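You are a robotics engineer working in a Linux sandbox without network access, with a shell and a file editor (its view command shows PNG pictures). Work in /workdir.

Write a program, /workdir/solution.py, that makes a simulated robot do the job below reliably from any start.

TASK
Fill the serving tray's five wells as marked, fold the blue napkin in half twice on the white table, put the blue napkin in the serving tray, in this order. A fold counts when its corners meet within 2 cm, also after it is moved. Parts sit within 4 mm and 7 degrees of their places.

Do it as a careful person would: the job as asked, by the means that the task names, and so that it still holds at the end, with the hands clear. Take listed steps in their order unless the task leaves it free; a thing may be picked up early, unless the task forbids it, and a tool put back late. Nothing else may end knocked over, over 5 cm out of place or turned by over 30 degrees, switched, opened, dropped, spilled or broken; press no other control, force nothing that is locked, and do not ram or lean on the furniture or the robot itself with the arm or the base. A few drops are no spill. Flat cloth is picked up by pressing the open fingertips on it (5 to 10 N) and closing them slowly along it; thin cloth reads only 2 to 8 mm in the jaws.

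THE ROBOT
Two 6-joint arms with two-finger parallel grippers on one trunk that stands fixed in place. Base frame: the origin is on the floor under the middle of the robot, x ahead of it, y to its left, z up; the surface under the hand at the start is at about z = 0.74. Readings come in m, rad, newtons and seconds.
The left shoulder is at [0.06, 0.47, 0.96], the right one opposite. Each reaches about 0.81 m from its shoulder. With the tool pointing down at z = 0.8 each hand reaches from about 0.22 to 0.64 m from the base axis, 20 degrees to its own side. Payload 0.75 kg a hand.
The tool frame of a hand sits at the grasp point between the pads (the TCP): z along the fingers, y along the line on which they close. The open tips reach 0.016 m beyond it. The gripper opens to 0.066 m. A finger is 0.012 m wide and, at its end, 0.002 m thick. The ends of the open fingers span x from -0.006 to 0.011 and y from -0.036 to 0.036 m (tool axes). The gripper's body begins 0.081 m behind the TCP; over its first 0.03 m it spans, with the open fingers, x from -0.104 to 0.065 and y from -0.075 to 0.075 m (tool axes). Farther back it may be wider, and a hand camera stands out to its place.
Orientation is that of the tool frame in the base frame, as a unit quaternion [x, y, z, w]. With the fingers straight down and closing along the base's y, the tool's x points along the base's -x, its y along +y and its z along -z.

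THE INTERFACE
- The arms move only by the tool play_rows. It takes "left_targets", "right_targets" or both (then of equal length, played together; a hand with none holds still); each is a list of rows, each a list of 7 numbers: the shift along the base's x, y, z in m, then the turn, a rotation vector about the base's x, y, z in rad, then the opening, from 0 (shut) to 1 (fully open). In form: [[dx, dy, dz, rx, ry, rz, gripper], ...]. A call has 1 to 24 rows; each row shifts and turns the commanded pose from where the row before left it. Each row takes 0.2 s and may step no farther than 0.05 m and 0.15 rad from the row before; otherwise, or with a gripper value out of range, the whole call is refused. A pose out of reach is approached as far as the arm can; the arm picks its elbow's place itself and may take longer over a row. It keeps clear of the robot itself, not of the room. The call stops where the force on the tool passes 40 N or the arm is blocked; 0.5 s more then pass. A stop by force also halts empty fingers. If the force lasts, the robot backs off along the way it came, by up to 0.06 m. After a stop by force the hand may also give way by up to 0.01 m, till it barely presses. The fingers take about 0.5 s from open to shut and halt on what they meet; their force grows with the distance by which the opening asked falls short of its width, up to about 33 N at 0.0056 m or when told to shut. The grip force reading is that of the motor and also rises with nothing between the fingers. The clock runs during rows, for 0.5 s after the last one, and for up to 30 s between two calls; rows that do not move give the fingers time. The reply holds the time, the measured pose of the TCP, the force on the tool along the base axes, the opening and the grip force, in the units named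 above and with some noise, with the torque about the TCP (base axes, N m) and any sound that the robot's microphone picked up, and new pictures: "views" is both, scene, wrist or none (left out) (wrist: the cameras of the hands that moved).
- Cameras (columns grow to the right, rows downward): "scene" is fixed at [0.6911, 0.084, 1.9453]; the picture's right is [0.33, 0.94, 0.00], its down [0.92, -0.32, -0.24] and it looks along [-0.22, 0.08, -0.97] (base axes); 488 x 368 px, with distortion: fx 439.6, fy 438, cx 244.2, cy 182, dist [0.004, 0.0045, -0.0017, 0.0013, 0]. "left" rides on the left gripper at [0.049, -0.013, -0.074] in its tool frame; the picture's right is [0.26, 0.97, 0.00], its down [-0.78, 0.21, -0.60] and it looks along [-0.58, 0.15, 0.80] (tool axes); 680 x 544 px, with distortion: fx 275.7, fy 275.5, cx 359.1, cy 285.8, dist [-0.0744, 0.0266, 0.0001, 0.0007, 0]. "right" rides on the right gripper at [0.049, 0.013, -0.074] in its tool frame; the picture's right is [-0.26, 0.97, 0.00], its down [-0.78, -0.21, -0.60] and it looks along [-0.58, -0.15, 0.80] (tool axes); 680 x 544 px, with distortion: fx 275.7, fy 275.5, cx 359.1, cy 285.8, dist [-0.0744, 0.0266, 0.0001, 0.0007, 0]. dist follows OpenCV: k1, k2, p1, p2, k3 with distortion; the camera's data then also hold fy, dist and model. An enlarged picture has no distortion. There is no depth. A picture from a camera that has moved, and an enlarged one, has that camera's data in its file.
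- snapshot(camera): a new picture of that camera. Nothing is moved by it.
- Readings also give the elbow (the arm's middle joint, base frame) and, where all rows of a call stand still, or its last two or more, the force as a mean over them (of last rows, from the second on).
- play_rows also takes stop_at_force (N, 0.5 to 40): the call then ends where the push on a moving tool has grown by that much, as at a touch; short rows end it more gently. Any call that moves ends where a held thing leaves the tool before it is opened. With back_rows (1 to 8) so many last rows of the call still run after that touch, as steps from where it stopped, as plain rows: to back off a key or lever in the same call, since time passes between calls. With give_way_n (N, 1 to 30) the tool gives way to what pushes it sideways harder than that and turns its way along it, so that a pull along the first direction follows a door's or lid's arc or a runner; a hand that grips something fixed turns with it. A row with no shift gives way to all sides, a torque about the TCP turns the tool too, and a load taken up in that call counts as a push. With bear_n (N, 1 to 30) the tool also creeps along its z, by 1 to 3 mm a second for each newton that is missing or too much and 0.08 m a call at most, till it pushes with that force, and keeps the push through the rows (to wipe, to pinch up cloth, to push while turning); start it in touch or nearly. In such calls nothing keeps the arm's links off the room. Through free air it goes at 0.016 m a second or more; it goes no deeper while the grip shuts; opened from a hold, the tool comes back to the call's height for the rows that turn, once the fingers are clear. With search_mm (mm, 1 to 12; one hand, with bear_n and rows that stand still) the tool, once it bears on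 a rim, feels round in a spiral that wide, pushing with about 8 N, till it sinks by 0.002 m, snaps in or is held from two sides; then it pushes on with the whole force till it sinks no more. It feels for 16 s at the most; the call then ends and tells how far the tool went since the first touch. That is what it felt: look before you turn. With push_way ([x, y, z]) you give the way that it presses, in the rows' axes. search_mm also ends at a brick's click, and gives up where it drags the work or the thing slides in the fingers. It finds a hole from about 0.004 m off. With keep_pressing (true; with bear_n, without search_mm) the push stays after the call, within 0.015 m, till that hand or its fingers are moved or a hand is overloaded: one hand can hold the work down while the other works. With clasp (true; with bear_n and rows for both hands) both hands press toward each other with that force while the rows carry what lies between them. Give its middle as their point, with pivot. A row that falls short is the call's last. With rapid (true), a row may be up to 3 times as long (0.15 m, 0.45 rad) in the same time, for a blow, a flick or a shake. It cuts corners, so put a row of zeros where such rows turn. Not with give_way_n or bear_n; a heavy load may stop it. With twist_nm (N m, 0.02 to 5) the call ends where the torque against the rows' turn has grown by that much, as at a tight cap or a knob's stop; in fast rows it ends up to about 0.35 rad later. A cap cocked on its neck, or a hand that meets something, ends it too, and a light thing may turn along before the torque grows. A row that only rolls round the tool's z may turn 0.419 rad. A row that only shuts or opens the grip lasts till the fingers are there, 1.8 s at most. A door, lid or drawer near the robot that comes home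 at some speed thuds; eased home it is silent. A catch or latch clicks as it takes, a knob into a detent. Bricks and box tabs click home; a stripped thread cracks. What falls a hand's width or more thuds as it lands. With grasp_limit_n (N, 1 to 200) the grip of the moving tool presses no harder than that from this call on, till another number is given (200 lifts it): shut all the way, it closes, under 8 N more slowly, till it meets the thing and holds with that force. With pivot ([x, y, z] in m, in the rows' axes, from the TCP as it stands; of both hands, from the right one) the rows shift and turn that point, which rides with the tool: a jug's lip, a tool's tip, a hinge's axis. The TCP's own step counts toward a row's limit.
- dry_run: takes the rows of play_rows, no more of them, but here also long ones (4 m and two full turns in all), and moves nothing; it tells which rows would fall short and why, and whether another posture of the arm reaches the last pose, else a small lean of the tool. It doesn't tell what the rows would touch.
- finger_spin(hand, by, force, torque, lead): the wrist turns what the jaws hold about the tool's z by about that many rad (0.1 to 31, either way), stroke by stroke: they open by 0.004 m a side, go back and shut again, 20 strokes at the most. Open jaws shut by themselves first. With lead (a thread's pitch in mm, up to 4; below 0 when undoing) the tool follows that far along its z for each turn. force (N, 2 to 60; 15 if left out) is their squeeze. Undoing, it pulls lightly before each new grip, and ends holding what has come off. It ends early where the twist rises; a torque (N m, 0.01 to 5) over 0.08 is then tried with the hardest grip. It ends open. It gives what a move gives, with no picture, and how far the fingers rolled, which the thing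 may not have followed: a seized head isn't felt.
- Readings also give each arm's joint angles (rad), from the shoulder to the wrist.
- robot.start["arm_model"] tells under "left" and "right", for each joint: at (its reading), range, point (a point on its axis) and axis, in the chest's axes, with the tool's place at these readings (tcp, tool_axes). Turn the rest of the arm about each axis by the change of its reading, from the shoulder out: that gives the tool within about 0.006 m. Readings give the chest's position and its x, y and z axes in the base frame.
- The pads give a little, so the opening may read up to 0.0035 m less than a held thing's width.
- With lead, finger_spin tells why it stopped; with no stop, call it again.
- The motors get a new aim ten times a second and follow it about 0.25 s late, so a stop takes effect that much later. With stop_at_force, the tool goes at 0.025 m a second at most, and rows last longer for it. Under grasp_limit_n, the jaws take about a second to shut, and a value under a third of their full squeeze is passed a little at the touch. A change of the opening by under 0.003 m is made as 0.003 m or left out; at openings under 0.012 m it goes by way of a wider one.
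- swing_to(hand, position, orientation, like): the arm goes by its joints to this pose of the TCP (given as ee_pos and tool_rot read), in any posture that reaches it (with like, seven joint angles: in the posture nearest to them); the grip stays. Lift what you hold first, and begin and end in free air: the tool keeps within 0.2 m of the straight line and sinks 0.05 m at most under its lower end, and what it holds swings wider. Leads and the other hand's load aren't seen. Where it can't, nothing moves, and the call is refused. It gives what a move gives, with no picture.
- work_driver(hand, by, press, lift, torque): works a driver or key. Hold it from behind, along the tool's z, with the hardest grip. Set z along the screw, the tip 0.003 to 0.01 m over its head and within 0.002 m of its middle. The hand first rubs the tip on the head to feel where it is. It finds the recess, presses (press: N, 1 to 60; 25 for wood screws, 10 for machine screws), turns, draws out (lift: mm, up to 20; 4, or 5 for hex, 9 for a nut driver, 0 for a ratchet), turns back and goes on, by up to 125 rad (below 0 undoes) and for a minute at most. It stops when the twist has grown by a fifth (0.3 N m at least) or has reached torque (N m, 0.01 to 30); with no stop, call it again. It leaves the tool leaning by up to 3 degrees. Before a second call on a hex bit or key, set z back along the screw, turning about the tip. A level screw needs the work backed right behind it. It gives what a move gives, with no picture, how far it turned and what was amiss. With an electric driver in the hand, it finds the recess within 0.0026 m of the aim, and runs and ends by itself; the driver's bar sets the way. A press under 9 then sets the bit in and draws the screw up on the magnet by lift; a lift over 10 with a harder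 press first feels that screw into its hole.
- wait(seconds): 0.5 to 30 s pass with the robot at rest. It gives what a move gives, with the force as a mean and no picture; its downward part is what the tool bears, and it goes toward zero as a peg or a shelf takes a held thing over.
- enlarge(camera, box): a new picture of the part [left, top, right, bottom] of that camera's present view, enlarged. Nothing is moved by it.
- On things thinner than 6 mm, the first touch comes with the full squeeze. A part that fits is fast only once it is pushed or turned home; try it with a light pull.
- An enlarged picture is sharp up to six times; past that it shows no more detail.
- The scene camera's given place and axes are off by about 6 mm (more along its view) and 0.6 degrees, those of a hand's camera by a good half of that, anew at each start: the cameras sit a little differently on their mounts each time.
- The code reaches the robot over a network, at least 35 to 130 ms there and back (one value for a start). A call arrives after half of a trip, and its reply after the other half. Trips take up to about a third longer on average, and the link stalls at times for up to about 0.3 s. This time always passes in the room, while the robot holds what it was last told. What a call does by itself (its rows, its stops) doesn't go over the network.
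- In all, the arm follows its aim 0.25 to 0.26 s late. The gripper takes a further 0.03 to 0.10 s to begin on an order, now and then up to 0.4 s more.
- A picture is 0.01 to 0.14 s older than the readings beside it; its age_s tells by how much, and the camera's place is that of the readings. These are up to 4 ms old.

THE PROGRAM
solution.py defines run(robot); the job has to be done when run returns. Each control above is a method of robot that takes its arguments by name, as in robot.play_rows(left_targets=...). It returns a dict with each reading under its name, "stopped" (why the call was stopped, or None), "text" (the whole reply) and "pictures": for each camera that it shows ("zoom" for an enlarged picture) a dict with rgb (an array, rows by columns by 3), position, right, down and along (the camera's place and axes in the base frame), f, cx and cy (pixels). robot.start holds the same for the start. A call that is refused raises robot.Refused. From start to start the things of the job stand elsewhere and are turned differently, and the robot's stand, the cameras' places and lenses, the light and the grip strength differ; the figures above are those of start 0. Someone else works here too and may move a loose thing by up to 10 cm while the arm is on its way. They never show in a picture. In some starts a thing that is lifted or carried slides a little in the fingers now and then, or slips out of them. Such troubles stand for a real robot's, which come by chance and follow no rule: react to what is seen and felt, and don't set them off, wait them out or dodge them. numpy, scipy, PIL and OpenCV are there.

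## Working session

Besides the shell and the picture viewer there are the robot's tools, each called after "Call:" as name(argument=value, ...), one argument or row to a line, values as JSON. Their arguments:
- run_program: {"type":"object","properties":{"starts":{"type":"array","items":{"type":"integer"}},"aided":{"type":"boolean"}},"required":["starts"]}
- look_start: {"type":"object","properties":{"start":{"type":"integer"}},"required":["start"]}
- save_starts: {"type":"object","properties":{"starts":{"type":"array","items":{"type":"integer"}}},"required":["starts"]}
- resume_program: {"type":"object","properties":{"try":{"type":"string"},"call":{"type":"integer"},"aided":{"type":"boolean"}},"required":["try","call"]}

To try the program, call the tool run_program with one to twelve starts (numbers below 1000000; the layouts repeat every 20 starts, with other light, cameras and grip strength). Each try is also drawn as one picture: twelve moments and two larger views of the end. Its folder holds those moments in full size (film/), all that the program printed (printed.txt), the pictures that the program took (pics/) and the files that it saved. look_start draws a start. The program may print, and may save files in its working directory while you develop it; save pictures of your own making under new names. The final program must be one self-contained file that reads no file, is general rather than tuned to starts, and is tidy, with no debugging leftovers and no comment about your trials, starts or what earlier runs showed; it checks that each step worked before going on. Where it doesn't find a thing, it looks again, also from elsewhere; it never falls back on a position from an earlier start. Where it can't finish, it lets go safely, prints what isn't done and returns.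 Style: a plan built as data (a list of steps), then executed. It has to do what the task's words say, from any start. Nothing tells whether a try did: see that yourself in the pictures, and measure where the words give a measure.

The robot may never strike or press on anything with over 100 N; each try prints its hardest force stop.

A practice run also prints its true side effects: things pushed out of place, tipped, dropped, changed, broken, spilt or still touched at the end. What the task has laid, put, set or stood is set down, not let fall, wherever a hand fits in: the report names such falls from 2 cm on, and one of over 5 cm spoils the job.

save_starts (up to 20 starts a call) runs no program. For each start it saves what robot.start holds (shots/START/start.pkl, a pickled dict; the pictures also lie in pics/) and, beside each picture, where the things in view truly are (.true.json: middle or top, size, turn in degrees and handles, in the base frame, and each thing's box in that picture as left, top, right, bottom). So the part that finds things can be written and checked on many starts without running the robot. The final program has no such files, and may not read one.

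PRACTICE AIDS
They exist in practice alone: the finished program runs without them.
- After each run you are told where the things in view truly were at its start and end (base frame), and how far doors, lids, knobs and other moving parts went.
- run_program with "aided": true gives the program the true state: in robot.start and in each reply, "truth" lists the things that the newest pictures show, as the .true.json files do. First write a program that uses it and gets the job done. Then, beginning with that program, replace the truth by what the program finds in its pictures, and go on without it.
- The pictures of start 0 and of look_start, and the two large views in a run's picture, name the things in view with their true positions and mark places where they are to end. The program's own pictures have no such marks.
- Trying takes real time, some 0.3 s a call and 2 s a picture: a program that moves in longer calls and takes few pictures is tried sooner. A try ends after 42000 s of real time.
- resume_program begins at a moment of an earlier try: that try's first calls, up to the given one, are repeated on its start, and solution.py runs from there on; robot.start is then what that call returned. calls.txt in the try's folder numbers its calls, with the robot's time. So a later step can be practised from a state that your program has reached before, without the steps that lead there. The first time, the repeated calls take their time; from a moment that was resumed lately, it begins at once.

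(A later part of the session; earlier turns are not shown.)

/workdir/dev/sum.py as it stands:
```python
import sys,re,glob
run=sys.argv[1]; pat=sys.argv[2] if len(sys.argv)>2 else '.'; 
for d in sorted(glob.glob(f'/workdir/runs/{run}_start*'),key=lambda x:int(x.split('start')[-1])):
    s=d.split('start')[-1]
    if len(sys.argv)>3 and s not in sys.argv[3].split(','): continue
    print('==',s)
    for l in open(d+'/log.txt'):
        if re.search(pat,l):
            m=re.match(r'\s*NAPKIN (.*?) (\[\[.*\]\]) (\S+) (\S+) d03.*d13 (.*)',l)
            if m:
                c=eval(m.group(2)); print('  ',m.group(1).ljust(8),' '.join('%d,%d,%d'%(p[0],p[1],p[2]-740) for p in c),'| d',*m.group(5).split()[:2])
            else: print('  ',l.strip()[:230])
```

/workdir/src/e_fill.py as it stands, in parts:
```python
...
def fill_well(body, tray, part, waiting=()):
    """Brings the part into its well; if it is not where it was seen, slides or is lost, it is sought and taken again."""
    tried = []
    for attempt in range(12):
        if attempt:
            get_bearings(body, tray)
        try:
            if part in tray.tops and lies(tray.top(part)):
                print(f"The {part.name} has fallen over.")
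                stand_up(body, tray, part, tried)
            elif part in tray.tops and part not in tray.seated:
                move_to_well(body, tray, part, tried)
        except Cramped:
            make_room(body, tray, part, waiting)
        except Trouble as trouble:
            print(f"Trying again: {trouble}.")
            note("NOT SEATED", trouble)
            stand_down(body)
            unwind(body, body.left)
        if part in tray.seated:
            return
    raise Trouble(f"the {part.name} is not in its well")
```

```bash
cd /workdir && sed -i 's/    for attempt in range(12):/    for attempt in range(16):/' src/e_fill.py && dev/build.sh dev/e22.py && python3 dev/sum.py 055 'RESULT|TROUBLE|CRASH|NOT SEATED|force' 0,10,46,49 | cut -c1-150
```

```text
built
== 0
   NOT SEATED the salt shaker is caught on the rim
   RESULT salt shaker ([0.445, 0.424, 0.785], 0)
   RESULT pepper shaker ([0.45, 0.47, 0.785], 0)
   NOT SEATED the butter pot or the tray has moved
   NOT SEATED the butter pot or the tray has moved
   RESULT butter pot ([0.445, 0.367, 0.779], 0)
== 10
   NOT SEATED the pepper shaker is caught on the rim
   NOT SEATED the pepper shaker is caught on the rim
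   [132] t=268.2 (377) | l [753.3 459.  823.8] e[ 4.8  0.  16.3] F[ 6. -0.  1.] w25.5 stops so far: 1, the hardest at 40 N stopped in row 5 (left hand
   NOT SEATED the pepper shaker is caught on the rim
   NOT SEATED the pepper shaker is caught on the rim
   RESULT pepper shaker ([0.756, 0.474, 0.785], 0)
   NOT SEATED the salt shaker is caught on the rim
   RESULT salt shaker ([0.709, 0.484, 0.785], 0)
   RESULT juice glass ([0.528, 0.523, 0.798], 0)
== 46
   RESULT pepper shaker ([0.618, 0.25, 0.785], 0)
   [101] t=244.8 (338) | l [616.4 276.7 841.9] e[ 3.5 -2.3 23.6] F[-22.   9.   4.] w25.6 stops so far: 1, the hardest at 40 N stopped in row 3 (left h
   [105] t=251.1 (347) | l [616.3 277.2 830.6] e[ 3.1 -1.7 23.3] F[-3.  2. -0.] w25.6 stops so far: 2, the hardest at 40 N stopped in row 3 (left hand
   [108] t=257.0 (355) | l [619.2 277.3 835. ] e[ 4.5 -1.8 19.8] F[ 5. -3. -0.] w25.6 stops so far: 3, the hardest at 40 N stopped in row 7 (left hand
   NOT SEATED the salt shaker is caught on the rim
   RESULT salt shaker ([0.62, 0.299, 0.785], 0)
   NOT SEATED the juice glass or the tray has moved
   RESULT juice glass ([0.627, 0.484, 0.798], 0)
== 49
   NOT SEATED the salt shaker or the tray has moved
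   NOT SEATED the juice glass is caught on the rim
   NOT SEATED the pepper shaker or the tray has moved
   NOT SEATED the pepper shaker is caught on the rim
   RESULT pepper shaker ([0.571, 0.223, 0.785], 0)
```

Call:
run_program(
  starts=[200,201,202,203,204,205,206,207,208,209,210,211],
  aided=true,
)

```text
start 200: the program ran to its end; ended at 584 s after 254 calls; force stops 0; side effects: none; picture: runs/056_start200/film.png
truly, at the start (base frame, m): serving tray middle [0.568, 0.34, 0.756], turned 86.0 degrees; juice glass middle [0.585, 0.424, 0.786], turned 86.0 degrees; green dip pot middle [0.676, 0.372, 0.769], turned 86.0 degrees; yellow butter pot middle [0.668, 0.272, 0.767], turned 86.0 degrees; white salt shaker middle [0.571, 0.245, 0.773], turned 86.0 degrees; black pepper shaker middle [0.578, 0.329, 0.773], turned 86.0 degrees; blue napkin middle [0.445, -0.02, 0.74], its own corners [[0.261, 0.169, 0.741], [0.259, -0.194, 0.741], [0.62, -0.203, 0.741], [0.622, 0.161, 0.741]], 100% lying open; white table top [0.52, 0.13, 0.74], turned -90.0 degrees; serving tray top [0.61, 0.337, 0.746], turned 86.0 degrees
truly, at the end (base frame, m): serving tray middle [0.568, 0.34, 0.756], turned 85.0 degrees; juice glass middle [0.43, 0.239, 0.798], turned 62.0 degrees; green dip pot middle [0.436, 0.308, 0.781], turned 51.0 degrees; yellow butter pot middle [0.442, 0.37, 0.779], turned 119.0 degrees; white salt shaker middle [0.445, 0.423, 0.785], turned 119.0 degrees; black pepper shaker middle [0.449, 0.471, 0.785], turned 85.0 degrees; blue napkin middle [0.614, 0.324, 0.749], its own corners [[0.702, 0.236, 0.747], [0.699, 0.236, 0.747], [0.696, 0.234, 0.747], [0.691, 0.238, 0.748]], 27% lying open; white table top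 [0.52, 0.13, 0.74], turned -90.0 degrees; serving tray top [0.609, 0.337, 0.746], turned 85.0 degrees; yellow screw cap middle [0.28, -0.493, 0.757], turned 0.0 degrees; blue screw cap middle [0.28, -0.558, 0.757], turned 0.0 degrees; red screw cap middle [0.28, -0.428, 0.757], turned 0.0 degrees; white dripper middle [0.355, -0.501, 0.76], turned 0.0 degrees; white dripper middle [0.355, -0.549, 0.76], turned 0.0 degrees; green screw cap middle [0.28, -0.623, 0.757], turned 0.0 degrees; white dripper middle [0.355, -0.453, 0.76], turned 0.0 degrees
Trying again: an arm was stopped on its way (stopped in row 6 (left hand): the held thing left the tool; the commanded pose is now the measured one).
The salt shaker has fallen over.
Trying again: the pepper shaker or the tray has moved.
The salt shaker has fallen over.
The salt shaker has fallen over.
The salt shaker has fallen over.

start 201: the program ran to its end; ended at 346 s after 191 calls; force stops 0; side effects: none; picture: runs/056_start201/film.png
truly, at the start (base frame, m): serving tray middle [0.503, 0.396, 0.756], turned -98.0 degrees; juice glass middle [0.481, 0.313, 0.786], turned -98.0 degrees; green dip pot middle [0.393, 0.371, 0.769], turned -98.0 degrees; yellow butter pot middle [0.407, 0.47, 0.767], turned -98.0 degrees; white salt shaker middle [0.506, 0.492, 0.773], turned -98.0 degrees; black pepper shaker middle [0.494, 0.407, 0.773], turned -98.0 degrees; blue napkin middle [0.485, -0.081, 0.74], its own corners [[0.329, 0.131, 0.741], [0.28, -0.227, 0.741], [0.633, -0.286, 0.741], [0.685, 0.074, 0.741]], 100% lying open; white table top [0.52, 0.13, 0.74], turned -90.0 degrees; serving tray top [0.462, 0.402, 0.746], turned -98.0 degrees
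truly, at the end (base frame, m): serving tray middle [0.503, 0.396, 0.756], turned -98.0 degrees; juice glass middle [0.644, 0.489, 0.798], turned -99.0 degrees; green dip pot middle [0.635, 0.421, 0.781], turned -122.0 degrees; yellow butter pot middle [0.627, 0.358, 0.779], turned -110.0 degrees; white salt shaker middle [0.62, 0.307, 0.785], turned -109.0 degrees; black pepper shaker middle [0.612, 0.259, 0.785], turned -120.0 degrees; blue napkin middle [0.454, 0.393, 0.75], its own corners [[0.532, 0.296, 0.748], [0.521, 0.295, 0.747], [0.524, 0.293, 0.748], [0.522, 0.296, 0.749]], 27% lying open; white table top [0.52, 0.13, 0.74], turned -90.0 degrees; serving tray top [0.461, 0.402, 0.746], turned -98.0 degrees; yellow screw cap middle [0.28, -0.493, 0.757], turned 0.0 degrees; blue screw cap middle [0.28, -0.558, 0.757], turned 0.0 degrees; red screw cap middle [0.28, -0.428, 0.757], turned 0.0 degrees; white dripper middle [0.355, -0.501, 0.76], turned 0.0 degrees; white dripper middle [0.355, -0.453, 0.76], turned 0.0 degrees; white dripper middle [0.355, -0.549, 0.76], turned 0.0 degrees; dripper stand middle [0.355, -0.525, 0.748], turned -90.0 degrees
Trying again: the juice glass is caught on the rim.

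start 202: the program ran to its end; ended at 420 s after 207 calls; force stops 1, the hardest at 40 N; side effects: none; picture: runs/056_start202/film.png
truly, at the start (base frame, m): serving tray middle [0.565, 0.343, 0.756], turned -88.0 degrees; juice glass middle [0.557, 0.258, 0.786], turned -88.0 degrees; green dip pot middle [0.461, 0.3, 0.769], turned -88.0 degrees; yellow butter pot middle [0.458, 0.4, 0.767], turned -88.0 degrees; white salt shaker middle [0.552, 0.438, 0.773], turned -88.0 degrees; black pepper shaker middle [0.554, 0.353, 0.773], turned -88.0 degrees; blue napkin middle [0.442, -0.074, 0.74], its own corners [[0.27, 0.125, 0.741], [0.247, -0.237, 0.741], [0.606, -0.266, 0.741], [0.628, 0.096, 0.741]], 100% lying open; white table top [0.52, 0.13, 0.74], turned -90.0 degrees; serving tray top [0.523, 0.342, 0.746], turned -88.0 degrees
truly, at the end (base frame, m): serving tray middle [0.565, 0.343, 0.756], turned -88.0 degrees; juice glass middle [0.69, 0.46, 0.798], turned -88.0 degrees; green dip pot middle [0.691, 0.39, 0.781], turned -85.0 degrees; yellow butter pot middle [0.693, 0.327, 0.779], turned 57.0 degrees; white salt shaker middle [0.694, 0.275, 0.785], turned -101.0 degrees; black pepper shaker middle [0.697, 0.228, 0.785], turned -112.0 degrees; blue napkin middle [0.518, 0.332, 0.75], its own corners [[0.614, 0.251, 0.747], [0.604, 0.246, 0.747], [0.603, 0.246, 0.748], [0.601, 0.249, 0.749]], 26% lying open; white table top [0.52, 0.13, 0.74], turned -90.0 degrees; serving tray top [0.523, 0.342, 0.746], turned -88.0 degrees; yellow screw cap middle [0.28, -0.493, 0.757], turned 0.0 degrees; blue screw cap middle [0.28, -0.558, 0.757], turned 0.0 degrees; red screw cap middle [0.28, -0.428, 0.757], turned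 0.0 degrees; white dripper middle [0.355, -0.501, 0.76], turned 0.0 degrees; white dripper middle [0.355, -0.453, 0.76], turned 0.0 degrees; white dripper middle [0.355, -0.549, 0.76], turned 0.0 degrees; green screw cap middle [0.28, -0.623, 0.757], turned 0.0 degrees
Trying again: an arm was stopped on its way (stopped in row 13 (left hand): the force on the tool passed its limit at 40 N (the readings are from after the stop); the commanded pose is now the measured one).
Trying again: the juice glass is caught on the rim.

start 203: the program ran to its end; ended at 350 s after 199 calls; force stops 0; side effects: none; picture: runs/056_start203/film.png
truly, at the start (base frame, m): serving tray middle [0.558, 0.372, 0.756], turned -77.0 degrees; juice glass middle [0.567, 0.287, 0.786], turned -77.0 degrees; green dip pot middle [0.464, 0.31, 0.769], turned -77.0 degrees; yellow butter pot middle [0.442, 0.408, 0.767], turned -77.0 degrees; white salt shaker middle [0.527, 0.463, 0.773], turned -77.0 degrees; black pepper shaker middle [0.546, 0.38, 0.773], turned -77.0 degrees; blue napkin middle [0.495, -0.02, 0.74], its own corners [[0.311, 0.169, 0.741], [0.309, -0.194, 0.741], [0.67, -0.203, 0.741], [0.672, 0.161, 0.741]], 100% lying open; white table top [0.57, 0.13, 0.74], turned -90.0 degrees; serving tray top [0.517, 0.363, 0.746], turned -77.0 degrees
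truly, at the end (base frame, m): serving tray middle [0.561, 0.372, 0.756], turned -77.0 degrees; juice glass middle [0.66, 0.51, 0.798], turned -54.0 degrees; green dip pot middle [0.676, 0.442, 0.781], turned -84.0 degrees; yellow butter pot middle [0.689, 0.38, 0.779], turned -1.0 degrees; white salt shaker middle [0.703, 0.329, 0.785], turned -105.0 degrees; black pepper shaker middle [0.711, 0.283, 0.785], turned -76.0 degrees; blue napkin middle [0.517, 0.357, 0.75], its own corners [[0.624, 0.299, 0.749], [0.618, 0.288, 0.747], [0.619, 0.286, 0.748], [0.615, 0.296, 0.749]], 27% lying open; white table top [0.57, 0.13, 0.74], turned -90.0 degrees; serving tray top [0.52, 0.363, 0.746], turned -77.0 degrees; yellow screw cap middle [0.33, -0.493, 0.757], turned 0.0 degrees; red screw cap middle [0.33, -0.428, 0.757], turned 0.0 degrees; blue screw cap middle [0.33, -0.558, 0.757], turned 0.0 degrees; white dripper middle [0.405, -0.501, 0.76], turned 0.0 degrees; green screw cap middle [0.33, -0.623, 0.757], turned 0.0 degrees; white dripper middle [0.405, -0.549, 0.76], turned 0.0 degrees; dripper stand middle [0.405, -0.525, 0.748], turned -90.0 degrees
Trying again: the butter pot is caught on the rim.

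start 204: the program ran to its end; ended at 316 s after 169 calls; force stops 0; side effects: none; picture: runs/056_start204/film.png
truly, at the start (base frame, m): serving tray middle [0.465, 0.354, 0.756], turned -94.0 degrees; juice glass middle [0.45, 0.27, 0.786], turned -94.0 degrees; green dip pot middle [0.358, 0.321, 0.769], turned -94.0 degrees; yellow butter pot middle [0.364, 0.421, 0.767], turned -94.0 degrees; white salt shaker middle [0.461, 0.45, 0.773], turned -94.0 degrees; black pepper shaker middle [0.456, 0.365, 0.773], turned -94.0 degrees; blue napkin middle [0.477, -0.009, 0.74], its own corners [[0.269, 0.152, 0.741], [0.318, -0.206, 0.741], [0.675, -0.165, 0.741], [0.626, 0.194, 0.741]], 100% lying open; white table top [0.57, 0.13, 0.74], turned -90.0 degrees; serving tray top [0.424, 0.357, 0.746], turned -94.0 degrees
truly, at the end (base frame, m): serving tray middle [0.465, 0.354, 0.756], turned -94.0 degrees; juice glass middle [0.6, 0.458, 0.798], turned -69.0 degrees; green dip pot middle [0.595, 0.389, 0.781], turned -92.0 degrees; yellow butter pot middle [0.592, 0.325, 0.779], turned -92.0 degrees; white salt shaker middle [0.587, 0.274, 0.785], turned -105.0 degrees; black pepper shaker middle [0.586, 0.225, 0.785], turned -117.0 degrees; blue napkin middle [0.423, 0.347, 0.749], its own corners [[0.512, 0.257, 0.747], [0.501, 0.254, 0.747], [0.501, 0.253, 0.747], [0.497, 0.256, 0.748]], 27% lying open; white table top [0.57, 0.13, 0.74], turned -90.0 degrees; serving tray top [0.424, 0.357, 0.746], turned -94.0 degrees; yellow screw cap middle [0.33, -0.493, 0.757], turned 0.0 degrees; blue screw cap middle [0.33, -0.558, 0.757], turned 0.0 degrees; red screw cap middle [0.33, -0.428, 0.757], turned 0.0 degrees; green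 screw cap middle [0.33, -0.623, 0.757], turned 0.0 degrees; white dripper middle [0.405, -0.549, 0.76], turned 0.0 degrees; white dripper middle [0.405, -0.453, 0.76], turned 0.0 degrees; dripper stand middle [0.405, -0.525, 0.748], turned -90.0 degrees

start 205: the program ran to its end; ended at 270 s after 145 calls; force stops 0; side effects: none; picture: runs/056_start205/film.png
truly, at the start (base frame, m): serving tray middle [0.476, 0.392, 0.756], turned 81.0 degrees; juice glass middle [0.499, 0.475, 0.786], turned 81.0 degrees; green dip pot middle [0.586, 0.416, 0.769], turned 81.0 degrees; yellow butter pot middle [0.57, 0.317, 0.767], turned 81.0 degrees; white salt shaker middle [0.471, 0.297, 0.773], turned 81.0 degrees; black pepper shaker middle [0.484, 0.381, 0.773], turned 81.0 degrees; blue napkin middle [0.479, -0.053, 0.74], its own corners [[0.296, 0.136, 0.741], [0.293, -0.227, 0.741], [0.653, -0.236, 0.741], [0.656, 0.127, 0.741]], 100% lying open; white table top [0.57, 0.13, 0.74], turned -90.0 degrees; serving tray top [0.517, 0.386, 0.746], turned 81.0 degrees
truly, at the end (base frame, m): serving tray middle [0.476, 0.392, 0.756], turned 81.0 degrees; juice glass middle [0.332, 0.3, 0.798], turned 46.0 degrees; green dip pot middle [0.342, 0.369, 0.781], turned 45.0 degrees; yellow butter pot middle [0.352, 0.433, 0.779], turned 93.0 degrees; white salt shaker middle [0.361, 0.484, 0.785], turned 106.0 degrees; black pepper shaker middle [0.368, 0.531, 0.785], turned 106.0 degrees; blue napkin middle [0.506, 0.379, 0.75], its own corners [[0.582, 0.279, 0.75], [0.567, 0.274, 0.747], [0.567, 0.275, 0.748], [0.561, 0.277, 0.749]], 27% lying open; white table top [0.57, 0.13, 0.74], turned -90.0 degrees; serving tray top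 [0.517, 0.386, 0.746], turned 81.0 degrees; yellow screw cap middle [0.33, -0.493, 0.757], turned 0.0 degrees; blue screw cap middle [0.33, -0.558, 0.757], turned 0.0 degrees; red screw cap middle [0.33, -0.428, 0.757], turned 0.0 degrees; green screw cap middle [0.33, -0.623, 0.757], turned 0.0 degrees; white dripper middle [0.405, -0.501, 0.76], turned 0.0 degrees; white dripper middle [0.405, -0.453, 0.76], turned 0.0 degrees; white dripper middle [0.405, -0.549, 0.76], turned 0.0 degrees

start 206: the program ran to its end; ended at 461 s after 233 calls; force stops 0; side effects: none; picture: runs/056_start206/film.png
truly, at the start (base frame, m): serving tray middle [0.495, 0.377, 0.756], turned -93.0 degrees; juice glass middle [0.481, 0.293, 0.786], turned -93.0 degrees; green dip pot middle [0.388, 0.342, 0.769], turned -93.0 degrees; yellow butter pot middle [0.392, 0.442, 0.767], turned -93.0 degrees; white salt shaker middle [0.489, 0.472, 0.773], turned -93.0 degrees; black pepper shaker middle [0.485, 0.387, 0.773], turned -93.0 degrees; blue napkin middle [0.468, 0.057, 0.741], its own corners [[0.271, 0.231, 0.741], [0.298, -0.131, 0.741], [0.656, -0.11, 0.741], [0.628, 0.22, 0.777]], 100% lying open; white table top [0.52, 0.18, 0.74], turned -90.0 degrees; serving tray top [0.453, 0.379, 0.746], turned -93.0 degrees; red screw cap middle [0.28, -0.378, 0.757], turned 0.0 degrees
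truly, at the end (base frame, m): serving tray middle [0.496, 0.376, 0.756], turned -93.0 degrees; juice glass middle [0.631, 0.483, 0.798], turned -58.0 degrees; green dip pot middle [0.627, 0.413, 0.781], turned -93.0 degrees; yellow butter pot middle [0.623, 0.351, 0.779], turned 48.0 degrees; white salt shaker middle [0.622, 0.297, 0.785], turned -105.0 degrees; black pepper shaker middle [0.619, 0.25, 0.785], turned -118.0 degrees; blue napkin middle [0.454, 0.371, 0.75], its own corners [[0.539, 0.27, 0.747], [0.543, 0.3, 0.747], [0.533, 0.286, 0.747], [0.527, 0.27, 0.747]], 26% lying open; white table top [0.52, 0.18, 0.74], turned -90.0 degrees; serving tray top [0.455, 0.379, 0.746], turned -93.0 degrees; blue screw cap middle [0.28, -0.508, 0.757], turned 0.0 degrees; yellow screw cap middle [0.28, -0.443, 0.757], turned 0.0 degrees; green screw cap middle [0.28, -0.573, 0.757], turned 0.0 degrees; red screw cap middle [0.28, -0.378, 0.757], turned 0.0 degrees; white dripper middle [0.355, -0.499, 0.76], turned 0.0 degrees; white dripper middle [0.355, -0.451, 0.76], turned 0.0 degrees; white dripper middle [0.355, -0.547, 0.76], turned 0.0 degrees
Trying again: the butter pot or the tray has moved.
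Trying again: the butter pot or the tray has moved.

start 207: the program ran to its end; ended at 457 s after 244 calls; force stops 0; side effects: none; picture: runs/056_start207/film.png
truly, at the start (base frame, m): serving tray middle [0.461, 0.385, 0.756], turned 177.0 degrees; juice glass middle [0.377, 0.399, 0.786], turned 177.0 degrees; green dip pot middle [0.427, 0.492, 0.769], turned 177.0 degrees; yellow butter pot middle [0.526, 0.487, 0.767], turned 177.0 degrees; white salt shaker middle [0.557, 0.39, 0.773], turned 177.0 degrees; black pepper shaker middle [0.472, 0.394, 0.773], turned 177.0 degrees; blue napkin middle [0.481, -0.078, 0.74], its own corners [[0.306, 0.119, 0.741], [0.288, -0.244, 0.741], [0.647, -0.268, 0.741], [0.665, 0.094, 0.741]], 100% lying open; white table top [0.57, 0.13, 0.74], turned -90.0 degrees; serving tray top [0.463, 0.426, 0.746], turned 177.0 degrees
truly, at the end (base frame, m): serving tray middle [0.463, 0.384, 0.756], turned 177.0 degrees; juice glass middle [0.567, 0.251, 0.798], turned 178.0 degrees; green dip pot middle [0.5, 0.255, 0.781], turned 153.0 degrees; yellow butter pot middle [0.436, 0.256, 0.779], turned 152.0 degrees; white salt shaker middle [0.385, 0.26, 0.785], turned 155.0 degrees; black pepper shaker middle [0.335, 0.261, 0.785], turned 166.0 degrees; blue napkin middle [0.428, 0.421, 0.75], its own corners [[0.512, 0.328, 0.748], [0.505, 0.324, 0.747], [0.506, 0.328, 0.747], [0.499, 0.328, 0.749]], 26% lying open; white table top [0.57, 0.13, 0.74], turned -90.0 degrees; serving tray top [0.465, 0.425, 0.746], turned 177.0 degrees; yellow screw cap middle [0.33, -0.493, 0.757], turned 0.0 degrees; red screw cap middle [0.33, -0.428, 0.757], turned 0.0 degrees; blue screw cap middle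 [0.33, -0.558, 0.757], turned 0.0 degrees; white dripper middle [0.405, -0.501, 0.76], turned 0.0 degrees; green screw cap middle [0.33, -0.623, 0.757], turned 0.0 degrees; white dripper middle [0.405, -0.549, 0.76], turned 0.0 degrees; dripper stand middle [0.405, -0.525, 0.748], turned -90.0 degrees
Trying again: the dip pot or the tray has moved.
Trying again: the dip pot or the tray has moved.
Trying again: the pepper shaker is caught on the rim.

start 208: the program ran to its end; ended at 287 s after 157 calls; force stops 0; side effects: none; picture: runs/056_start208/film.png
truly, at the start (base frame, m): serving tray middle [0.453, 0.354, 0.756], turned -94.0 degrees; juice glass middle [0.437, 0.27, 0.786], turned -94.0 degrees; green dip pot middle [0.346, 0.321, 0.769], turned -94.0 degrees; yellow butter pot middle [0.352, 0.421, 0.767], turned -94.0 degrees; white salt shaker middle [0.449, 0.45, 0.773], turned -94.0 degrees; black pepper shaker middle [0.444, 0.365, 0.773], turned -94.0 degrees; blue napkin middle [0.424, -0.084, 0.74], its own corners [[0.265, 0.126, 0.741], [0.219, -0.234, 0.741], [0.575, -0.287, 0.741], [0.621, 0.074, 0.741]], 100% lying open; white table top [0.52, 0.08, 0.74], turned -90.0 degrees; serving tray top [0.412, 0.357, 0.746], turned -94.0 degrees
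truly, at the end (base frame, m): serving tray middle [0.453, 0.354, 0.756], turned -94.0 degrees; juice glass middle [0.588, 0.457, 0.798], turned -69.0 degrees; green dip pot middle [0.584, 0.388, 0.781], turned -92.0 degrees; yellow butter pot middle [0.58, 0.326, 0.779], turned -93.0 degrees; white salt shaker middle [0.574, 0.273, 0.785], turned -106.0 degrees; black pepper shaker middle [0.572, 0.225, 0.785], turned -116.0 degrees; blue napkin middle [0.406, 0.348, 0.749], its own corners [[0.497, 0.261, 0.747], [0.481, 0.257, 0.747], [0.481, 0.256, 0.748], [0.474, 0.244, 0.749]], 27% lying open; white table top [0.52, 0.08, 0.74], turned -90.0 degrees; serving tray top [0.412, 0.357, 0.746], turned -94.0 degrees; red screw cap middle [0.28, -0.478, 0.757], turned 0.0 degrees; yellow screw cap middle [0.28, -0.543, 0.757], turned 0.0 degrees; white dripper middle [0.355, -0.503, 0.76], turned 0.0 degrees; blue screw cap middle [0.28, -0.608, 0.757], turned 0.0 degrees; white dripper middle [0.355, -0.551, 0.76], turned 0.0 degrees; white dripper middle [0.355, -0.599, 0.76], turned 0.0 degrees; dripper stand middle [0.355, -0.575, 0.748], turned -90.0 degrees

start 209: the program ran to its end; ended at 285 s after 151 calls; force stops 0; side effects: none; picture: runs/056_start209/film.png
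truly, at the start (base frame, m): serving tray middle [0.446, 0.347, 0.756], turned -91.0 degrees; juice glass middle [0.434, 0.262, 0.786], turned -91.0 degrees; green dip pot middle [0.34, 0.309, 0.769], turned -91.0 degrees; yellow butter pot middle [0.342, 0.409, 0.767], turned -91.0 degrees; white salt shaker middle [0.438, 0.442, 0.773], turned -91.0 degrees; black pepper shaker middle [0.436, 0.357, 0.773], turned -91.0 degrees; blue napkin middle [0.462, -0.107, 0.74], its own corners [[0.293, 0.095, 0.741], [0.264, -0.267, 0.741], [0.623, -0.302, 0.741], [0.651, 0.06, 0.741]], 100% lying open; white table top [0.52, 0.08, 0.74], turned -90.0 degrees; serving tray top [0.405, 0.348, 0.746], turned -91.0 degrees
truly, at the end (base frame, m): serving tray middle [0.446, 0.347, 0.756], turned -91.0 degrees; juice glass middle [0.578, 0.456, 0.798], turned -67.0 degrees; green dip pot middle [0.576, 0.387, 0.781], turned -90.0 degrees; yellow butter pot middle [0.575, 0.324, 0.779], turned -91.0 degrees; white salt shaker middle [0.573, 0.27, 0.785], turned -104.0 degrees; black pepper shaker middle [0.57, 0.223, 0.785], turned -101.0 degrees; blue napkin middle [0.4, 0.349, 0.749], its own corners [[0.491, 0.266, 0.748], [0.477, 0.252, 0.747], [0.476, 0.251, 0.747], [0.479, 0.266, 0.748]], 27% lying open; white table top [0.52, 0.08, 0.74], turned -90.0 degrees; serving tray top [0.405, 0.348, 0.746], turned -91.0 degrees; red screw cap middle [0.28, -0.478, 0.757], turned 0.0 degrees; yellow screw cap middle [0.28, -0.543, 0.757], turned 0.0 degrees; white dripper middle [0.355, -0.503, 0.76], turned 0.0 degrees; blue screw cap middle [0.28, -0.608, 0.757], turned 0.0 degrees; white dripper middle [0.355, -0.551, 0.76], turned 0.0 degrees; white dripper middle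 [0.355, -0.599, 0.76], turned 0.0 degrees; dripper stand middle [0.355, -0.575, 0.748], turned -90.0 degrees

start 210: the program ran to its end; ended at 349 s after 197 calls; force stops 0; side effects: none; picture: runs/056_start210/film.png
truly, at the start (base frame, m): serving tray middle [0.608, 0.373, 0.756], turned -12.0 degrees; juice glass middle [0.69, 0.347, 0.786], turned -12.0 degrees; green dip pot middle [0.627, 0.263, 0.769], turned -12.0 degrees; yellow butter pot middle [0.529, 0.283, 0.767], turned -12.0 degrees; white salt shaker middle [0.513, 0.383, 0.773], turned -12.0 degrees; black pepper shaker middle [0.597, 0.366, 0.773], turned -12.0 degrees; blue napkin middle [0.506, -0.069, 0.74], its own corners [[0.336, 0.132, 0.741], [0.309, -0.229, 0.741], [0.667, -0.263, 0.741], [0.695, 0.099, 0.741]], 100% lying open; white table top [0.57, 0.13, 0.74], turned -90.0 degrees; serving tray top [0.6, 0.333, 0.746], turned -12.0 degrees
truly, at the end (base frame, m): serving tray middle [0.607, 0.374, 0.756], turned -11.0 degrees; juice glass middle [0.521, 0.522, 0.798], turned 0.0 degrees; green dip pot middle [0.589, 0.507, 0.781], turned 4.0 degrees; yellow butter pot middle [0.651, 0.494, 0.779], turned 94.0 degrees; white salt shaker middle [0.703, 0.484, 0.785], turned 29.0 degrees; black pepper shaker middle [0.752, 0.476, 0.785], turned -49.0 degrees; blue napkin middle [0.598, 0.324, 0.749], its own corners [[0.674, 0.231, 0.749], [0.672, 0.224, 0.747], [0.67, 0.22, 0.747], [0.665, 0.233, 0.749]], 27% lying open; white table top [0.57, 0.13, 0.74], turned -90.0 degrees; serving tray top [0.599, 0.333, 0.746], turned -11.0 degrees; yellow screw cap middle [0.33, -0.493, 0.757], turned 0.0 degrees; blue screw cap middle [0.33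, -0.558, 0.757], turned 0.0 degrees; red screw cap middle [0.33, -0.428, 0.757], turned 0.0 degrees; green screw cap middle [0.33, -0.623, 0.757], turned 0.0 degrees; white dripper middle [0.405, -0.501, 0.76], turned 0.0 degrees; white dripper middle [0.405, -0.549, 0.76], turned 0.0 degrees; white dripper middle [0.405, -0.453, 0.76], turned 0.0 degrees
Trying again: the pepper shaker is caught on the rim.

start 211: the program ran to its end; ended at 268 s after 140 calls; force stops 0; side effects: none; picture: runs/056_start211/film.png
truly, at the start (base frame, m): serving tray middle [0.527, 0.384, 0.756], turned 85.0 degrees; juice glass middle [0.544, 0.468, 0.786], turned 85.0 degrees; green dip pot middle [0.635, 0.415, 0.769], turned 85.0 degrees; yellow butter pot middle [0.627, 0.316, 0.767], turned 85.0 degrees; white salt shaker middle [0.529, 0.289, 0.773], turned 85.0 degrees; black pepper shaker middle [0.536, 0.373, 0.773], turned 85.0 degrees; blue napkin middle [0.467, -0.003, 0.74], its own corners [[0.259, 0.158, 0.741], [0.308, -0.202, 0.741], [0.665, -0.159, 0.741], [0.616, 0.201, 0.741]], 100% lying open; white table top [0.52, 0.18, 0.74], turned -90.0 degrees; serving tray top [0.569, 0.381, 0.746], turned 85.0 degrees; red screw cap middle [0.28, -0.378, 0.757], turned 0.0 degrees; white dripper middle [0.355, -0.403, 0.76], turned 0.0 degrees
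truly, at the end (base frame, m): serving tray middle [0.527, 0.384, 0.756], turned 85.0 degrees; juice glass middle [0.389, 0.284, 0.798], turned 49.0 degrees; green dip pot middle [0.396, 0.351, 0.781], turned 50.0 degrees; yellow butter pot middle [0.401, 0.415, 0.779], turned 99.0 degrees; white salt shaker middle [0.407, 0.467, 0.785], turned 109.0 degrees; black pepper shaker middle [0.41, 0.515, 0.785], turned 110.0 degrees; blue napkin middle [0.569, 0.369, 0.749], its own corners [[0.656, 0.28, 0.748], [0.649, 0.278, 0.747], [0.648, 0.277, 0.747], [0.648, 0.281, 0.748]], 26% lying open; white table top [0.52, 0.18, 0.74], turned -90.0 degrees; serving tray top [0.569, 0.381, 0.746], turned 85.0 degrees; blue screw cap middle [0.28, -0.508, 0.757], turned 0.0 degrees; yellow screw cap middle [0.28, -0.443, 0.757], turned 0.0 degrees; green screw cap middle [0.28, -0.573, 0.757], turned 0.0 degrees; white dripper middle [0.355, -0.499, 0.76], turned 0.0 degrees; white dripper middle [0.355, -0.451, 0.76], turned 0.0 degrees; white dripper middle [0.355, -0.547, 0.76], turned 0.0 degrees; red screw cap middle [0.28, -0.378, 0.757], turned 0.0 degrees
```

```bash
cd /workdir && python3 dev/sum.py 056 'SPREAD (fold1|left off|before carry|END)|TROUBLE|CRASH|FINAL' | cut -c1-150
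```

```text
== 200
   SPREAD fold1 366 [[3, 364, 1], [1, 2, 1], [-1, -2, 1], [-11, 359, 2]] at [530, -329] top 0.758 0.52
   SPREAD left off 14 [[8, -10, 1], [1, 2, 1], [-1, -2, 1], [-4, -11, 1]] at [547, -68] top 0.764 0.26
   SPREAD before carry 14 [[9, -9, 1], [0, 2, 1], [0, -2, 1], [-3, -11, 1]] at [547, -68] top 0.764 0.26
   SPREAD END 11 [[4, 1, 7], [1, 1, 7], [-1, -1, 7], [-7, 3, 8]] at [700, 242] top 0.77 0.27
   FINAL seated 5 margins [29, 20] [62, 25] sides [182, 179]
== 201
   SPREAD fold1 371 [[5, 369, 1], [-2, 2, 1], [2, -2, 2], [-6, 363, 2]] at [505, -288] top 0.762 0.52
   SPREAD left off 11 [[8, -3, 2], [-2, 3, 1], [2, -3, 2], [-1, -6, 2]] at [530, -84] top 0.766 0.27
   SPREAD before carry 11 [[8, -2, 2], [-2, 3, 1], [2, -3, 2], [-1, -6, 2]] at [530, -84] top 0.766 0.27
   SPREAD END 11 [[10, 2, 8], [-2, 1, 7], [2, -1, 8], [-1, 2, 9]] at [505, 292] top 0.77 0.27
   FINAL seated 5 margins [57, 15] [38, 28] sides [185, 188]
== 202
   SPREAD fold1 370 [[1, 368, 1], [1, 2, 1], [-1, -2, 1], [-10, 362, 2]] at [539, -313] top 0.762 0.52
   SPREAD left off 17 [[11, -10, 1], [0, 3, 1], [0, -3, 1], [1, -12, 1]] at [573, -68] top 0.761 0.26
   SPREAD before carry 17 [[13, -9, 1], [0, 3, 1], [0, -3, 1], [2, -12, 1]] at [573, -68] top 0.761 0.26
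   SPREAD END 13 [[11, 5, 7], [1, 0, 7], [-1, 0, 8], [-3, 3, 9]] at [613, 245] top 0.77 0.26
   FINAL seated 5 margins [60, 15] [40, 27] sides [188, 181]
== 203
   SPREAD fold1 370 [[3, 368, 1], [-1, 2, 1], [1, -2, 2], [-10, 364, 2]] at [532, -342] top 0.757 0.52
   SPREAD left off 11 [[3, -2, 2], [-1, 2, 1], [1, -2, 2], [-7, -5, 3]] at [567, -98] top 0.77 0.27
   SPREAD before carry 11 [[3, -2, 2], [-1, 2, 1], [1, -2, 2], [-7, -6, 3]] at [567, -98] top 0.77 0.27
   SPREAD END 14 [[6, 12, 9], [-1, 1, 7], [1, -1, 8], [-3, 9, 9]] at [625, 270] top 0.773 0.27
   FINAL seated 5 margins [55, 17] [40, 28] sides [185, 187]
== 204
   SPREAD fold1 367 [[7, 365, 1], [1, 2, 1], [-1, -2, 1], [-10, 362, 2]] at [513, -265] top 0.76 0.52
   SPREAD left off 16 [[10, -8, 1], [0, 2, 1], [0, -2, 1], [-6, -11, 2]] at [530, -42] top 0.763 0.27
   SPREAD before carry 16 [[10, -7, 1], [0, 2, 1], [0, -2, 1], [-5, -11, 2]] at [530, -42] top 0.763 0.27
   SPREAD END 15 [[11, 4, 7], [0, 1, 7], [0, -1, 7], [-4, 2, 8]] at [493, 273] top 0.771 0.27
   FINAL seated 5 margins [58, 22] [37, 20] sides [188, 185]
== 205
   SPREAD fold1 369 [[4, 368, 1], [0, 2, 1], [0, -2, 2], [-16, 364, 2]] at [527, -283] top 0.757 0.51
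   SPREAD left off 17 [[11, -11, 5], [0, 2, 1], [0, -2, 2], [-3, -11, 3]] at [545, -67] top 0.766 0.26
   SPREAD before carry 17 [[12, -10, 5], [0, 2, 1], [0, -2, 2], [-2, -12, 3]] at [545, -67] top 0.766 0.26
   SPREAD END 21 [[15, 5, 10], [0, -1, 7], [0, 1, 8], [-6, 3, 9]] at [564, 271] top 0.77 0.27
   FINAL seated 5 margins [37, 30] [52, 5] sides [190, 186]
== 206
   SPREAD fold1 380 [[-8, 374, 1], [5, 6, 1], [-5, -6, 1], [-14, 361, 2]] at [526, -332] top 0.757 0.53
   SPREAD left off 39 [[5, -32, 1], [5, 7, 1], [-5, -7, 1], [-8, -29, 1]] at [539, -112] top 0.763 0.28
   SPREAD before carry 39 [[3, -32, 1], [5, 7, 1], [-5, -7, 1], [-10, -28, 1]] at [539, -112] top 0.763 0.28
   SPREAD END 35 [[1, -23, 7], [5, 7, 7], [-5, -7, 7], [-11, -23, 7]] at [544, 276] top 0.77 0.26
   FINAL seated 5 margins [56, 21] [37, 24] sides [184, 189]
== 207
   SPREAD fold1 369 [[8, 368, 1], [0, 1, 1], [0, -1, 1], [-12, 367, 2]] at [527, -304] top 0.759 0.52
   SPREAD left off 14 [[6, -6, 1], [0, 1, 1], [0, -1, 1], [-8, -8, 2]] at [541, -94] top 0.765 0.26
   SPREAD before carry 14 [[6, -6, 1], [0, 1, 1], [0, -1, 1], [-8, -8, 2]] at [541, -94] top 0.765 0.26
   SPREAD END 13 [[7, 2, 8], [-1, -2, 7], [1, 2, 7], [-7, 2, 9]] at [506, 316] top 0.771 0.26
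   FINAL seated 5 margins [87, 29] [12, 14] sides [183, 186]
== 208
   SPREAD fold1 369 [[1, 368, 1], [0, 1, 1], [0, -1, 2], [-11, 364, 2]] at [521, -297] top 0.761 0.51
   SPREAD left off 21 [[8, -17, 1], [0, 1, 1], [0, -1, 2], [-4, -20, 1]] at [546, -74] top 0.765 0.27
   SPREAD before carry 21 [[10, -16, 1], [-1, 1, 1], [1, -1, 2], [-1, -20, 1]] at [546, -74] top 0.765 0.27
   SPREAD END 29 [[16, 5, 7], [0, 1, 7], [0, -1, 8], [-7, -13, 9]] at [477, 261] top 0.766 0.27
   FINAL seated 5 margins [56, 14] [40, 23] sides [193, 186]
== 209
   SPREAD fold1 370 [[2, 368, 1], [0, 2, 1], [0, -2, 1], [-12, 364, 2]] at [524, -300] top 0.758 0.51
   SPREAD left off 11 [[5, 1, 2], [0, 2, 1], [0, -2, 1], [-5, -1, 2]] at [558, -68] top 0.765 0.27
   SPREAD before carry 11 [[5, 1, 2], [0, 2, 1], [0, -2, 1], [-5, -1, 2]] at [558, -68] top 0.765 0.27
   SPREAD END 21 [[15, 15, 8], [1, 1, 7], [-1, -1, 7], [3, 15, 8]] at [475, 258] top 0.774 0.27
   FINAL seated 5 margins [46, 12] [42, 26] sides [190, 189]
== 210
   SPREAD fold1 369 [[2, 367, 1], [1, 2, 1], [-1, -2, 1], [-9, 361, 2]] at [513, -271] top 0.762 0.51
   SPREAD left off 14 [[0, -6, 3], [0, 2, 1], [0, -2, 1], [-9, -8, 3]] at [555, -50] top 0.765 0.27
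   SPREAD before carry 14 [[0, -6, 3], [0, 2, 1], [0, -2, 1], [-9, -9, 3]] at [555, -50] top 0.765 0.27
   SPREAD END 14 [[3, 9, 9], [1, 2, 7], [-1, -2, 7], [-6, 11, 9]] at [669, 237] top 0.77 0.27
   FINAL seated 5 margins [48, 3] [49, 30] sides [186, 190]
== 211
   SPREAD fold1 372 [[4, 370, 1], [0, 2, 1], [0, -2, 2], [-8, 364, 2]] at [519, -293] top 0.757 0.51
   SPREAD left off 11 [[7, -4, 2], [0, 2, 1], [0, -2, 2], [-4, -6, 2]] at [551, -76] top 0.766 0.27
   SPREAD before carry 11 [[7, -3, 2], [0, 2, 1], [0, -2, 2], [-3, -6, 2]] at [551, -76] top 0.766 0.27
   SPREAD END 9 [[8, 2, 8], [1, 1, 7], [-1, -1, 7], [0, 4, 8]] at [644, 268] top 0.77 0.26
   FINAL seated 5 margins [33, 21] [58, 22] sides [187, 182]
```

```bash
cd /workdir && python3 dev/sum.py 056 'NAPKIN|^AT|SPREAD' 204,209,208 | cut -c1-200; cat dev/calls.py; ls dev/*.md notes* 2>/dev/null
```

```text
== 204
   closed   281,115,1 335,-245,1 657,-203,1 600,156,1 | d 322 325
   hanging  581,77,19 569,-285,15 580,-291,19 605,68,31 | d 28 13
   laid     519,80,1 521,-282,1 521,-287,1 503,75,2 | d 17 5
   SPREAD fold1 367 [[7, 365, 1], [1, 2, 1], [-1, -2, 1], [-10, 362, 2]] at [513, -265] top 0.76 0.52
   AT pinned tip off [-4, 4, 4] corners from goal [[155, 42, 1], [152, -322, 1], [151, -326, 1], [138, 38, 2]] top 0.761 w 1.8
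   AT open tip off [0, 0, -1] corners from goal [[156, 42, 1], [152, -320, 1], [151, -324, 1], [140, 38, 2]] top 0.759 w 54.5
   AT slid tip off [-1, -2, 0] corners from goal [[53, 32, 3], [46, -329, 1], [45, -333, 1], [37, 27, 5]] top 0.764 w 54.5
   AT round tip off [0, -1, 0] corners from goal [[53, 31, 4], [46, -329, 1], [45, -333, 1], [37, 27, 8]] top 0.758 w 54.5
   AT shut tip off [-2, 0, 4] corners from goal [[51, 32, 16], [46, -329, 1], [45, -333, 1], [36, 26, 19]] top 0.766 w 2.0
   AT seen tip off [-46, -30, 9] corners from goal [[6, 1, 16], [2, -360, 1], [1, -364, 1], [-8, -3, 18]] top 0.766 w 2.0
   closed   516,88,13 509,-267,1 508,-271,1 502,81,16 | d 16 4
   AT drawn tip off [-54, 217, 188] corners from goal [[-8, 257, 182], [1, 5, 1], [-1, 1, 1], [-13, 242, 197]] top 0.945 w 2.0
   AT half tip off [-49, 89, 68] corners from goal [[-7, 131, 65], [1, 5, 1], [-1, 1, 1], [-12, 116, 77]] top 0.825 w 2.0
   AT laid tip off [-48, 35, 13] corners from goal [[-6, 77, 10], [1, 10, 1], [1, 6, 1], [-9, 48, 34]] top 0.774 w 2.0
   opened   523,8,10 536,-58,1 535,-62,1 522,-21,34 | d 38 4
   opened   546,-67,1 536,-58,1 536,-62,1 531,-71,2 | d 16 4
   SPREAD left off 16 [[10, -8, 1], [0, 2, 1], [0, -2, 1], [-6, -11, 2]] at [530, -42] top 0.763 0.27
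   SPREAD before carry 16 [[10, -7, 1], [0, 2, 1], [0, -2, 1], [-5, -11, 2]] at [530, -42] top 0.763 0.27
   closed   547,-84,1 536,-74,1 536,-78,1 531,-88,2 | d 17 4
   SPREAD towing 16 [[12, -3, 1], [0, 2, 1], [0, -2, 1], [-3, -8, 2]] at [508, 45] top 0.823 0.21
   SPREAD towing 15 [[12, -1, 1], [0, 2, 1], [0, -2, 1], [-3, -4, 2]] at [491, 125] top 0.823 0.22
   SPREAD towing 18 [[11, -4, 16], [0, 1, 2], [0, -1, 2], [-4, -6, 14]] at [486, 202] top 0.821 0.23
   SPREAD towing 15 [[11, 4, 7], [0, 1, 7], [0, -1, 7], [-4, 3, 8]] at [493, 273] top 0.778 0.26
   opened   512,256,7 501,254,7 501,253,7 497,256,8 | d 15 1
   SPREAD END 15 [[11, 4, 7], [0, 1, 7], [0, -1, 7], [-4, 2, 8]] at [493, 273] top 0.771 0.27
== 208
   closed   283,125,1 238,-236,1 557,-284,1 601,77,1 | d 322 323
   hanging  591,62,18 570,-298,14 583,-306,18 603,56,30 | d 18 16
   laid     521,66,1 525,-297,1 526,-300,2 510,63,2 | d 11 3
   SPREAD fold1 369 [[1, 368, 1], [0, 1, 1], [0, -1, 2], [-11, 364, 2]] at [521, -297] top 0.761 0.51
   AT pinned tip off [-4, 4, 3] corners from goal [[153, 42, 1], [153, -323, 1], [153, -326, 2], [142, 39, 2]] top 0.761 w 1.6
   AT open tip off [2, 1, -1] corners from goal [[155, 43, 1], [153, -323, 1], [153, -326, 2], [144, 40, 2]] top 0.764 w 54.8
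   AT slid tip off [-1, -1, 1] corners from goal [[47, 29, 3], [45, -336, 1], [46, -338, 2], [37, 26, 5]] top 0.763 w 54.8
   AT round tip off [0, 1, 0] corners from goal [[48, 29, 7], [46, -336, 1], [46, -338, 2], [39, 25, 9]] top 0.756 w 54.8
   AT shut tip off [-2, 0, 3] corners from goal [[44, 28, 20], [46, -335, 1], [46, -338, 2], [35, 23, 22]] top 0.765 w 2.0
   AT seen tip off [-45, -29, 8] corners from goal [[1, 0, 19], [1, -363, 1], [1, -366, 2], [-8, -5, 21]] top 0.764 w 2.0
   closed   518,69,18 512,-281,1 512,-284,2 510,63,20 | d 10 3
   AT drawn tip off [-52, 220, 188] corners from goal [[-3, 247, 196], [-1, 3, 1], [0, 1, 2], [-12, 240, 202]] top 0.945 w 2.0
   AT half tip off [-48, 88, 69] corners from goal [[-8, 122, 73], [-1, 3, 1], [0, 0, 2], [-15, 114, 81]] top 0.825 w 2.0
   AT laid tip off [-47, 34, 14] corners from goal [[-7, 66, 10], [-4, -5, 1], [-4, -7, 2], [-11, 54, 26]] top 0.769 w 2.0
   opened   535,-7,10 547,-75,1 547,-77,2 532,-18,27 | d 20 2
   opened   536,-8,12 548,-74,1 549,-77,2 531,-22,26 | d 20 3
   SPREAD left off 21 [[8, -17, 1], [0, 1, 1], [0, -1, 2], [-4, -20, 1]] at [546, -74] top 0.765 0.27
   SPREAD before carry 21 [[10, -16, 1], [-1, 1, 1], [1, -1, 2], [-1, -20, 1]] at [546, -74] top 0.765 0.27
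   closed   560,-104,2 549,-93,1 550,-95,2 547,-113,1 | d 16 2
   SPREAD towing 22 [[13, -1, 1], [-1, 2, 1], [1, -2, 2], [-1, -19, 1]] at [518, 12] top 0.819 0.23
   SPREAD towing 24 [[13, -2, 1], [0, 1, 1], [0, -1, 2], [-3, -19, 1]] at [485, 108] top 0.818 0.23
   SPREAD towing 30 [[16, 4, 19], [-1, 0, 11], [1, 0, 12], [-6, -9, 3]] at [470, 184] top 0.818 0.24
   SPREAD towing 29 [[16, 5, 7], [0, 1, 7], [0, -1, 8], [-8, -12, 9]] at [477, 261] top 0.776 0.26
   opened   497,261,7 481,257,7 481,256,8 474,245,9 | d 28 1
   SPREAD END 29 [[16, 5, 7], [0, 1, 7], [0, -1, 8], [-7, -13, 9]] at [477, 261] top 0.766 0.27
== 209
   closed   313,90,1 287,-272,1 607,-302,1 632,60,1 | d 320 321
   hanging  588,57,18 575,-305,14 575,-311,19 619,46,30 | d 35 8
   laid     522,62,1 531,-301,1 531,-305,1 509,57,2 | d 14 4
   SPREAD fold1 370 [[2, 368, 1], [0, 2, 1], [0, -2, 1], [-12, 364, 2]] at [524, -300] top 0.758 0.51
   AT pinned tip off [-4, 4, 3] corners from goal [[154, 44, 1], [153, -323, 1], [152, -327, 1], [141, 39, 2]] top 0.759 w 2.0
   AT open tip off [0, 1, -1] corners from goal [[155, 44, 1], [153, -324, 1], [152, -327, 1], [143, 39, 2]] top 0.758 w 55.3
   AT slid tip off [0, 0, 0] corners from goal [[48, 30, 3], [45, -336, 1], [44, -339, 1], [37, 26, 4]] top 0.763 w 55.3
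   AT round tip off [0, 0, -1] corners from goal [[49, 29, 7], [45, -336, 1], [44, -339, 1], [38, 25, 9]] top 0.756 w 55.3
   AT shut tip off [0, -1, 5] corners from goal [[46, 27, 22], [45, -335, 1], [44, -339, 1], [36, 21, 23]] top 0.767 w 2.0
   AT seen tip off [-44, -28, 10] corners from goal [[1, 1, 20], [1, -361, 1], [1, -365, 1], [-8, -6, 22]] top 0.766 w 2.0
   closed   520,64,18 516,-288,1 515,-292,1 511,56,22 | d 13 4
   AT drawn tip off [-56, 227, 187] corners from goal [[-8, 254, 195], [0, 4, 1], [0, 1, 1], [-16, 245, 202]] top 0.944 w 2.0
   AT half tip off [-46, 88, 69] corners from goal [[-3, 120, 73], [0, 4, 1], [-1, 0, 1], [-10, 111, 81]] top 0.825 w 2.0
   AT laid tip off [-45, 36, 13] corners from goal [[3, 61, 24], [3, 4, 1], [3, 0, 1], [-8, 52, 31]] top 0.771 w 2.0
   opened   552,-15,25 560,-70,1 560,-74,1 542,-26,32 | d 16 4
   opened   566,-69,2 561,-69,1 561,-72,1 556,-72,2 | d 10 3
   SPREAD left off 11 [[5, 1, 2], [0, 2, 1], [0, -2, 1], [-5, -1, 2]] at [558, -68] top 0.765 0.27
   SPREAD before carry 11 [[5, 1, 2], [0, 2, 1], [0, -2, 1], [-5, -1, 2]] at [558, -68] top 0.765 0.27
   closed   567,-83,2 562,-84,1 562,-87,1 557,-87,2 | d 11 3
   SPREAD towing 12 [[6, 7, 2], [0, 2, 1], [0, -2, 1], [-4, 1, 2]] at [525, 32] top 0.83 0.21
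   SPREAD towing 15 [[8, 10, 2], [0, 2, 1], [0, -2, 1], [-2, 6, 3]] at [485, 114] top 0.83 0.22
   SPREAD towing 22 [[15, 11, 18], [1, 1, 28], [-1, -1, 30], [3, 9, 19]] at [472, 206] top 0.83 0.2
   SPREAD towing 23 [[15, 17, 8], [1, 1, 7], [-1, -1, 7], [3, 16, 8]] at [475, 258] top 0.789 0.25
   opened   491,266,8 477,252,7 476,251,7 479,266,8 | d 12 1
   SPREAD END 21 [[15, 15, 8], [1, 1, 7], [-1, -1, 7], [3, 15, 8]] at [475, 258] top 0.774 0.27
import sys,pickle,numpy as np
def calls(run,s):
    f=open(f'/workdir/runs/{run}_start{s}/calls.pkl','rb'); out=[]
    while True:
        try: out.append(pickle.load(f))
        except EOFError: return out
def napkin(r):
    for t in r.get('truth') or []:
        if t['name']=='blue napkin': return np.array(t['own_corners'])*1e3
if __name__=='__main__':
    run=sys.argv[1]; lo,hi=map(int,sys.argv[3].split(':'))
    for s in sys.argv[2].split(','):
        c=calls(run,s); print('==',s)
        for i,(n,k,r) in list(enumerate(c,1))[lo:hi or None]:
            p=napkin(r)
            if p is not None and 'left_ee_pos' in r: print(i,(1e3*np.array(r['left_ee_pos'])-[0,0,740]).round().astype(int),round(r['left_width']*1e3,1),' '.join('%d,%d,%d'%tuple(q-[0,0,740]) for q in p))
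```

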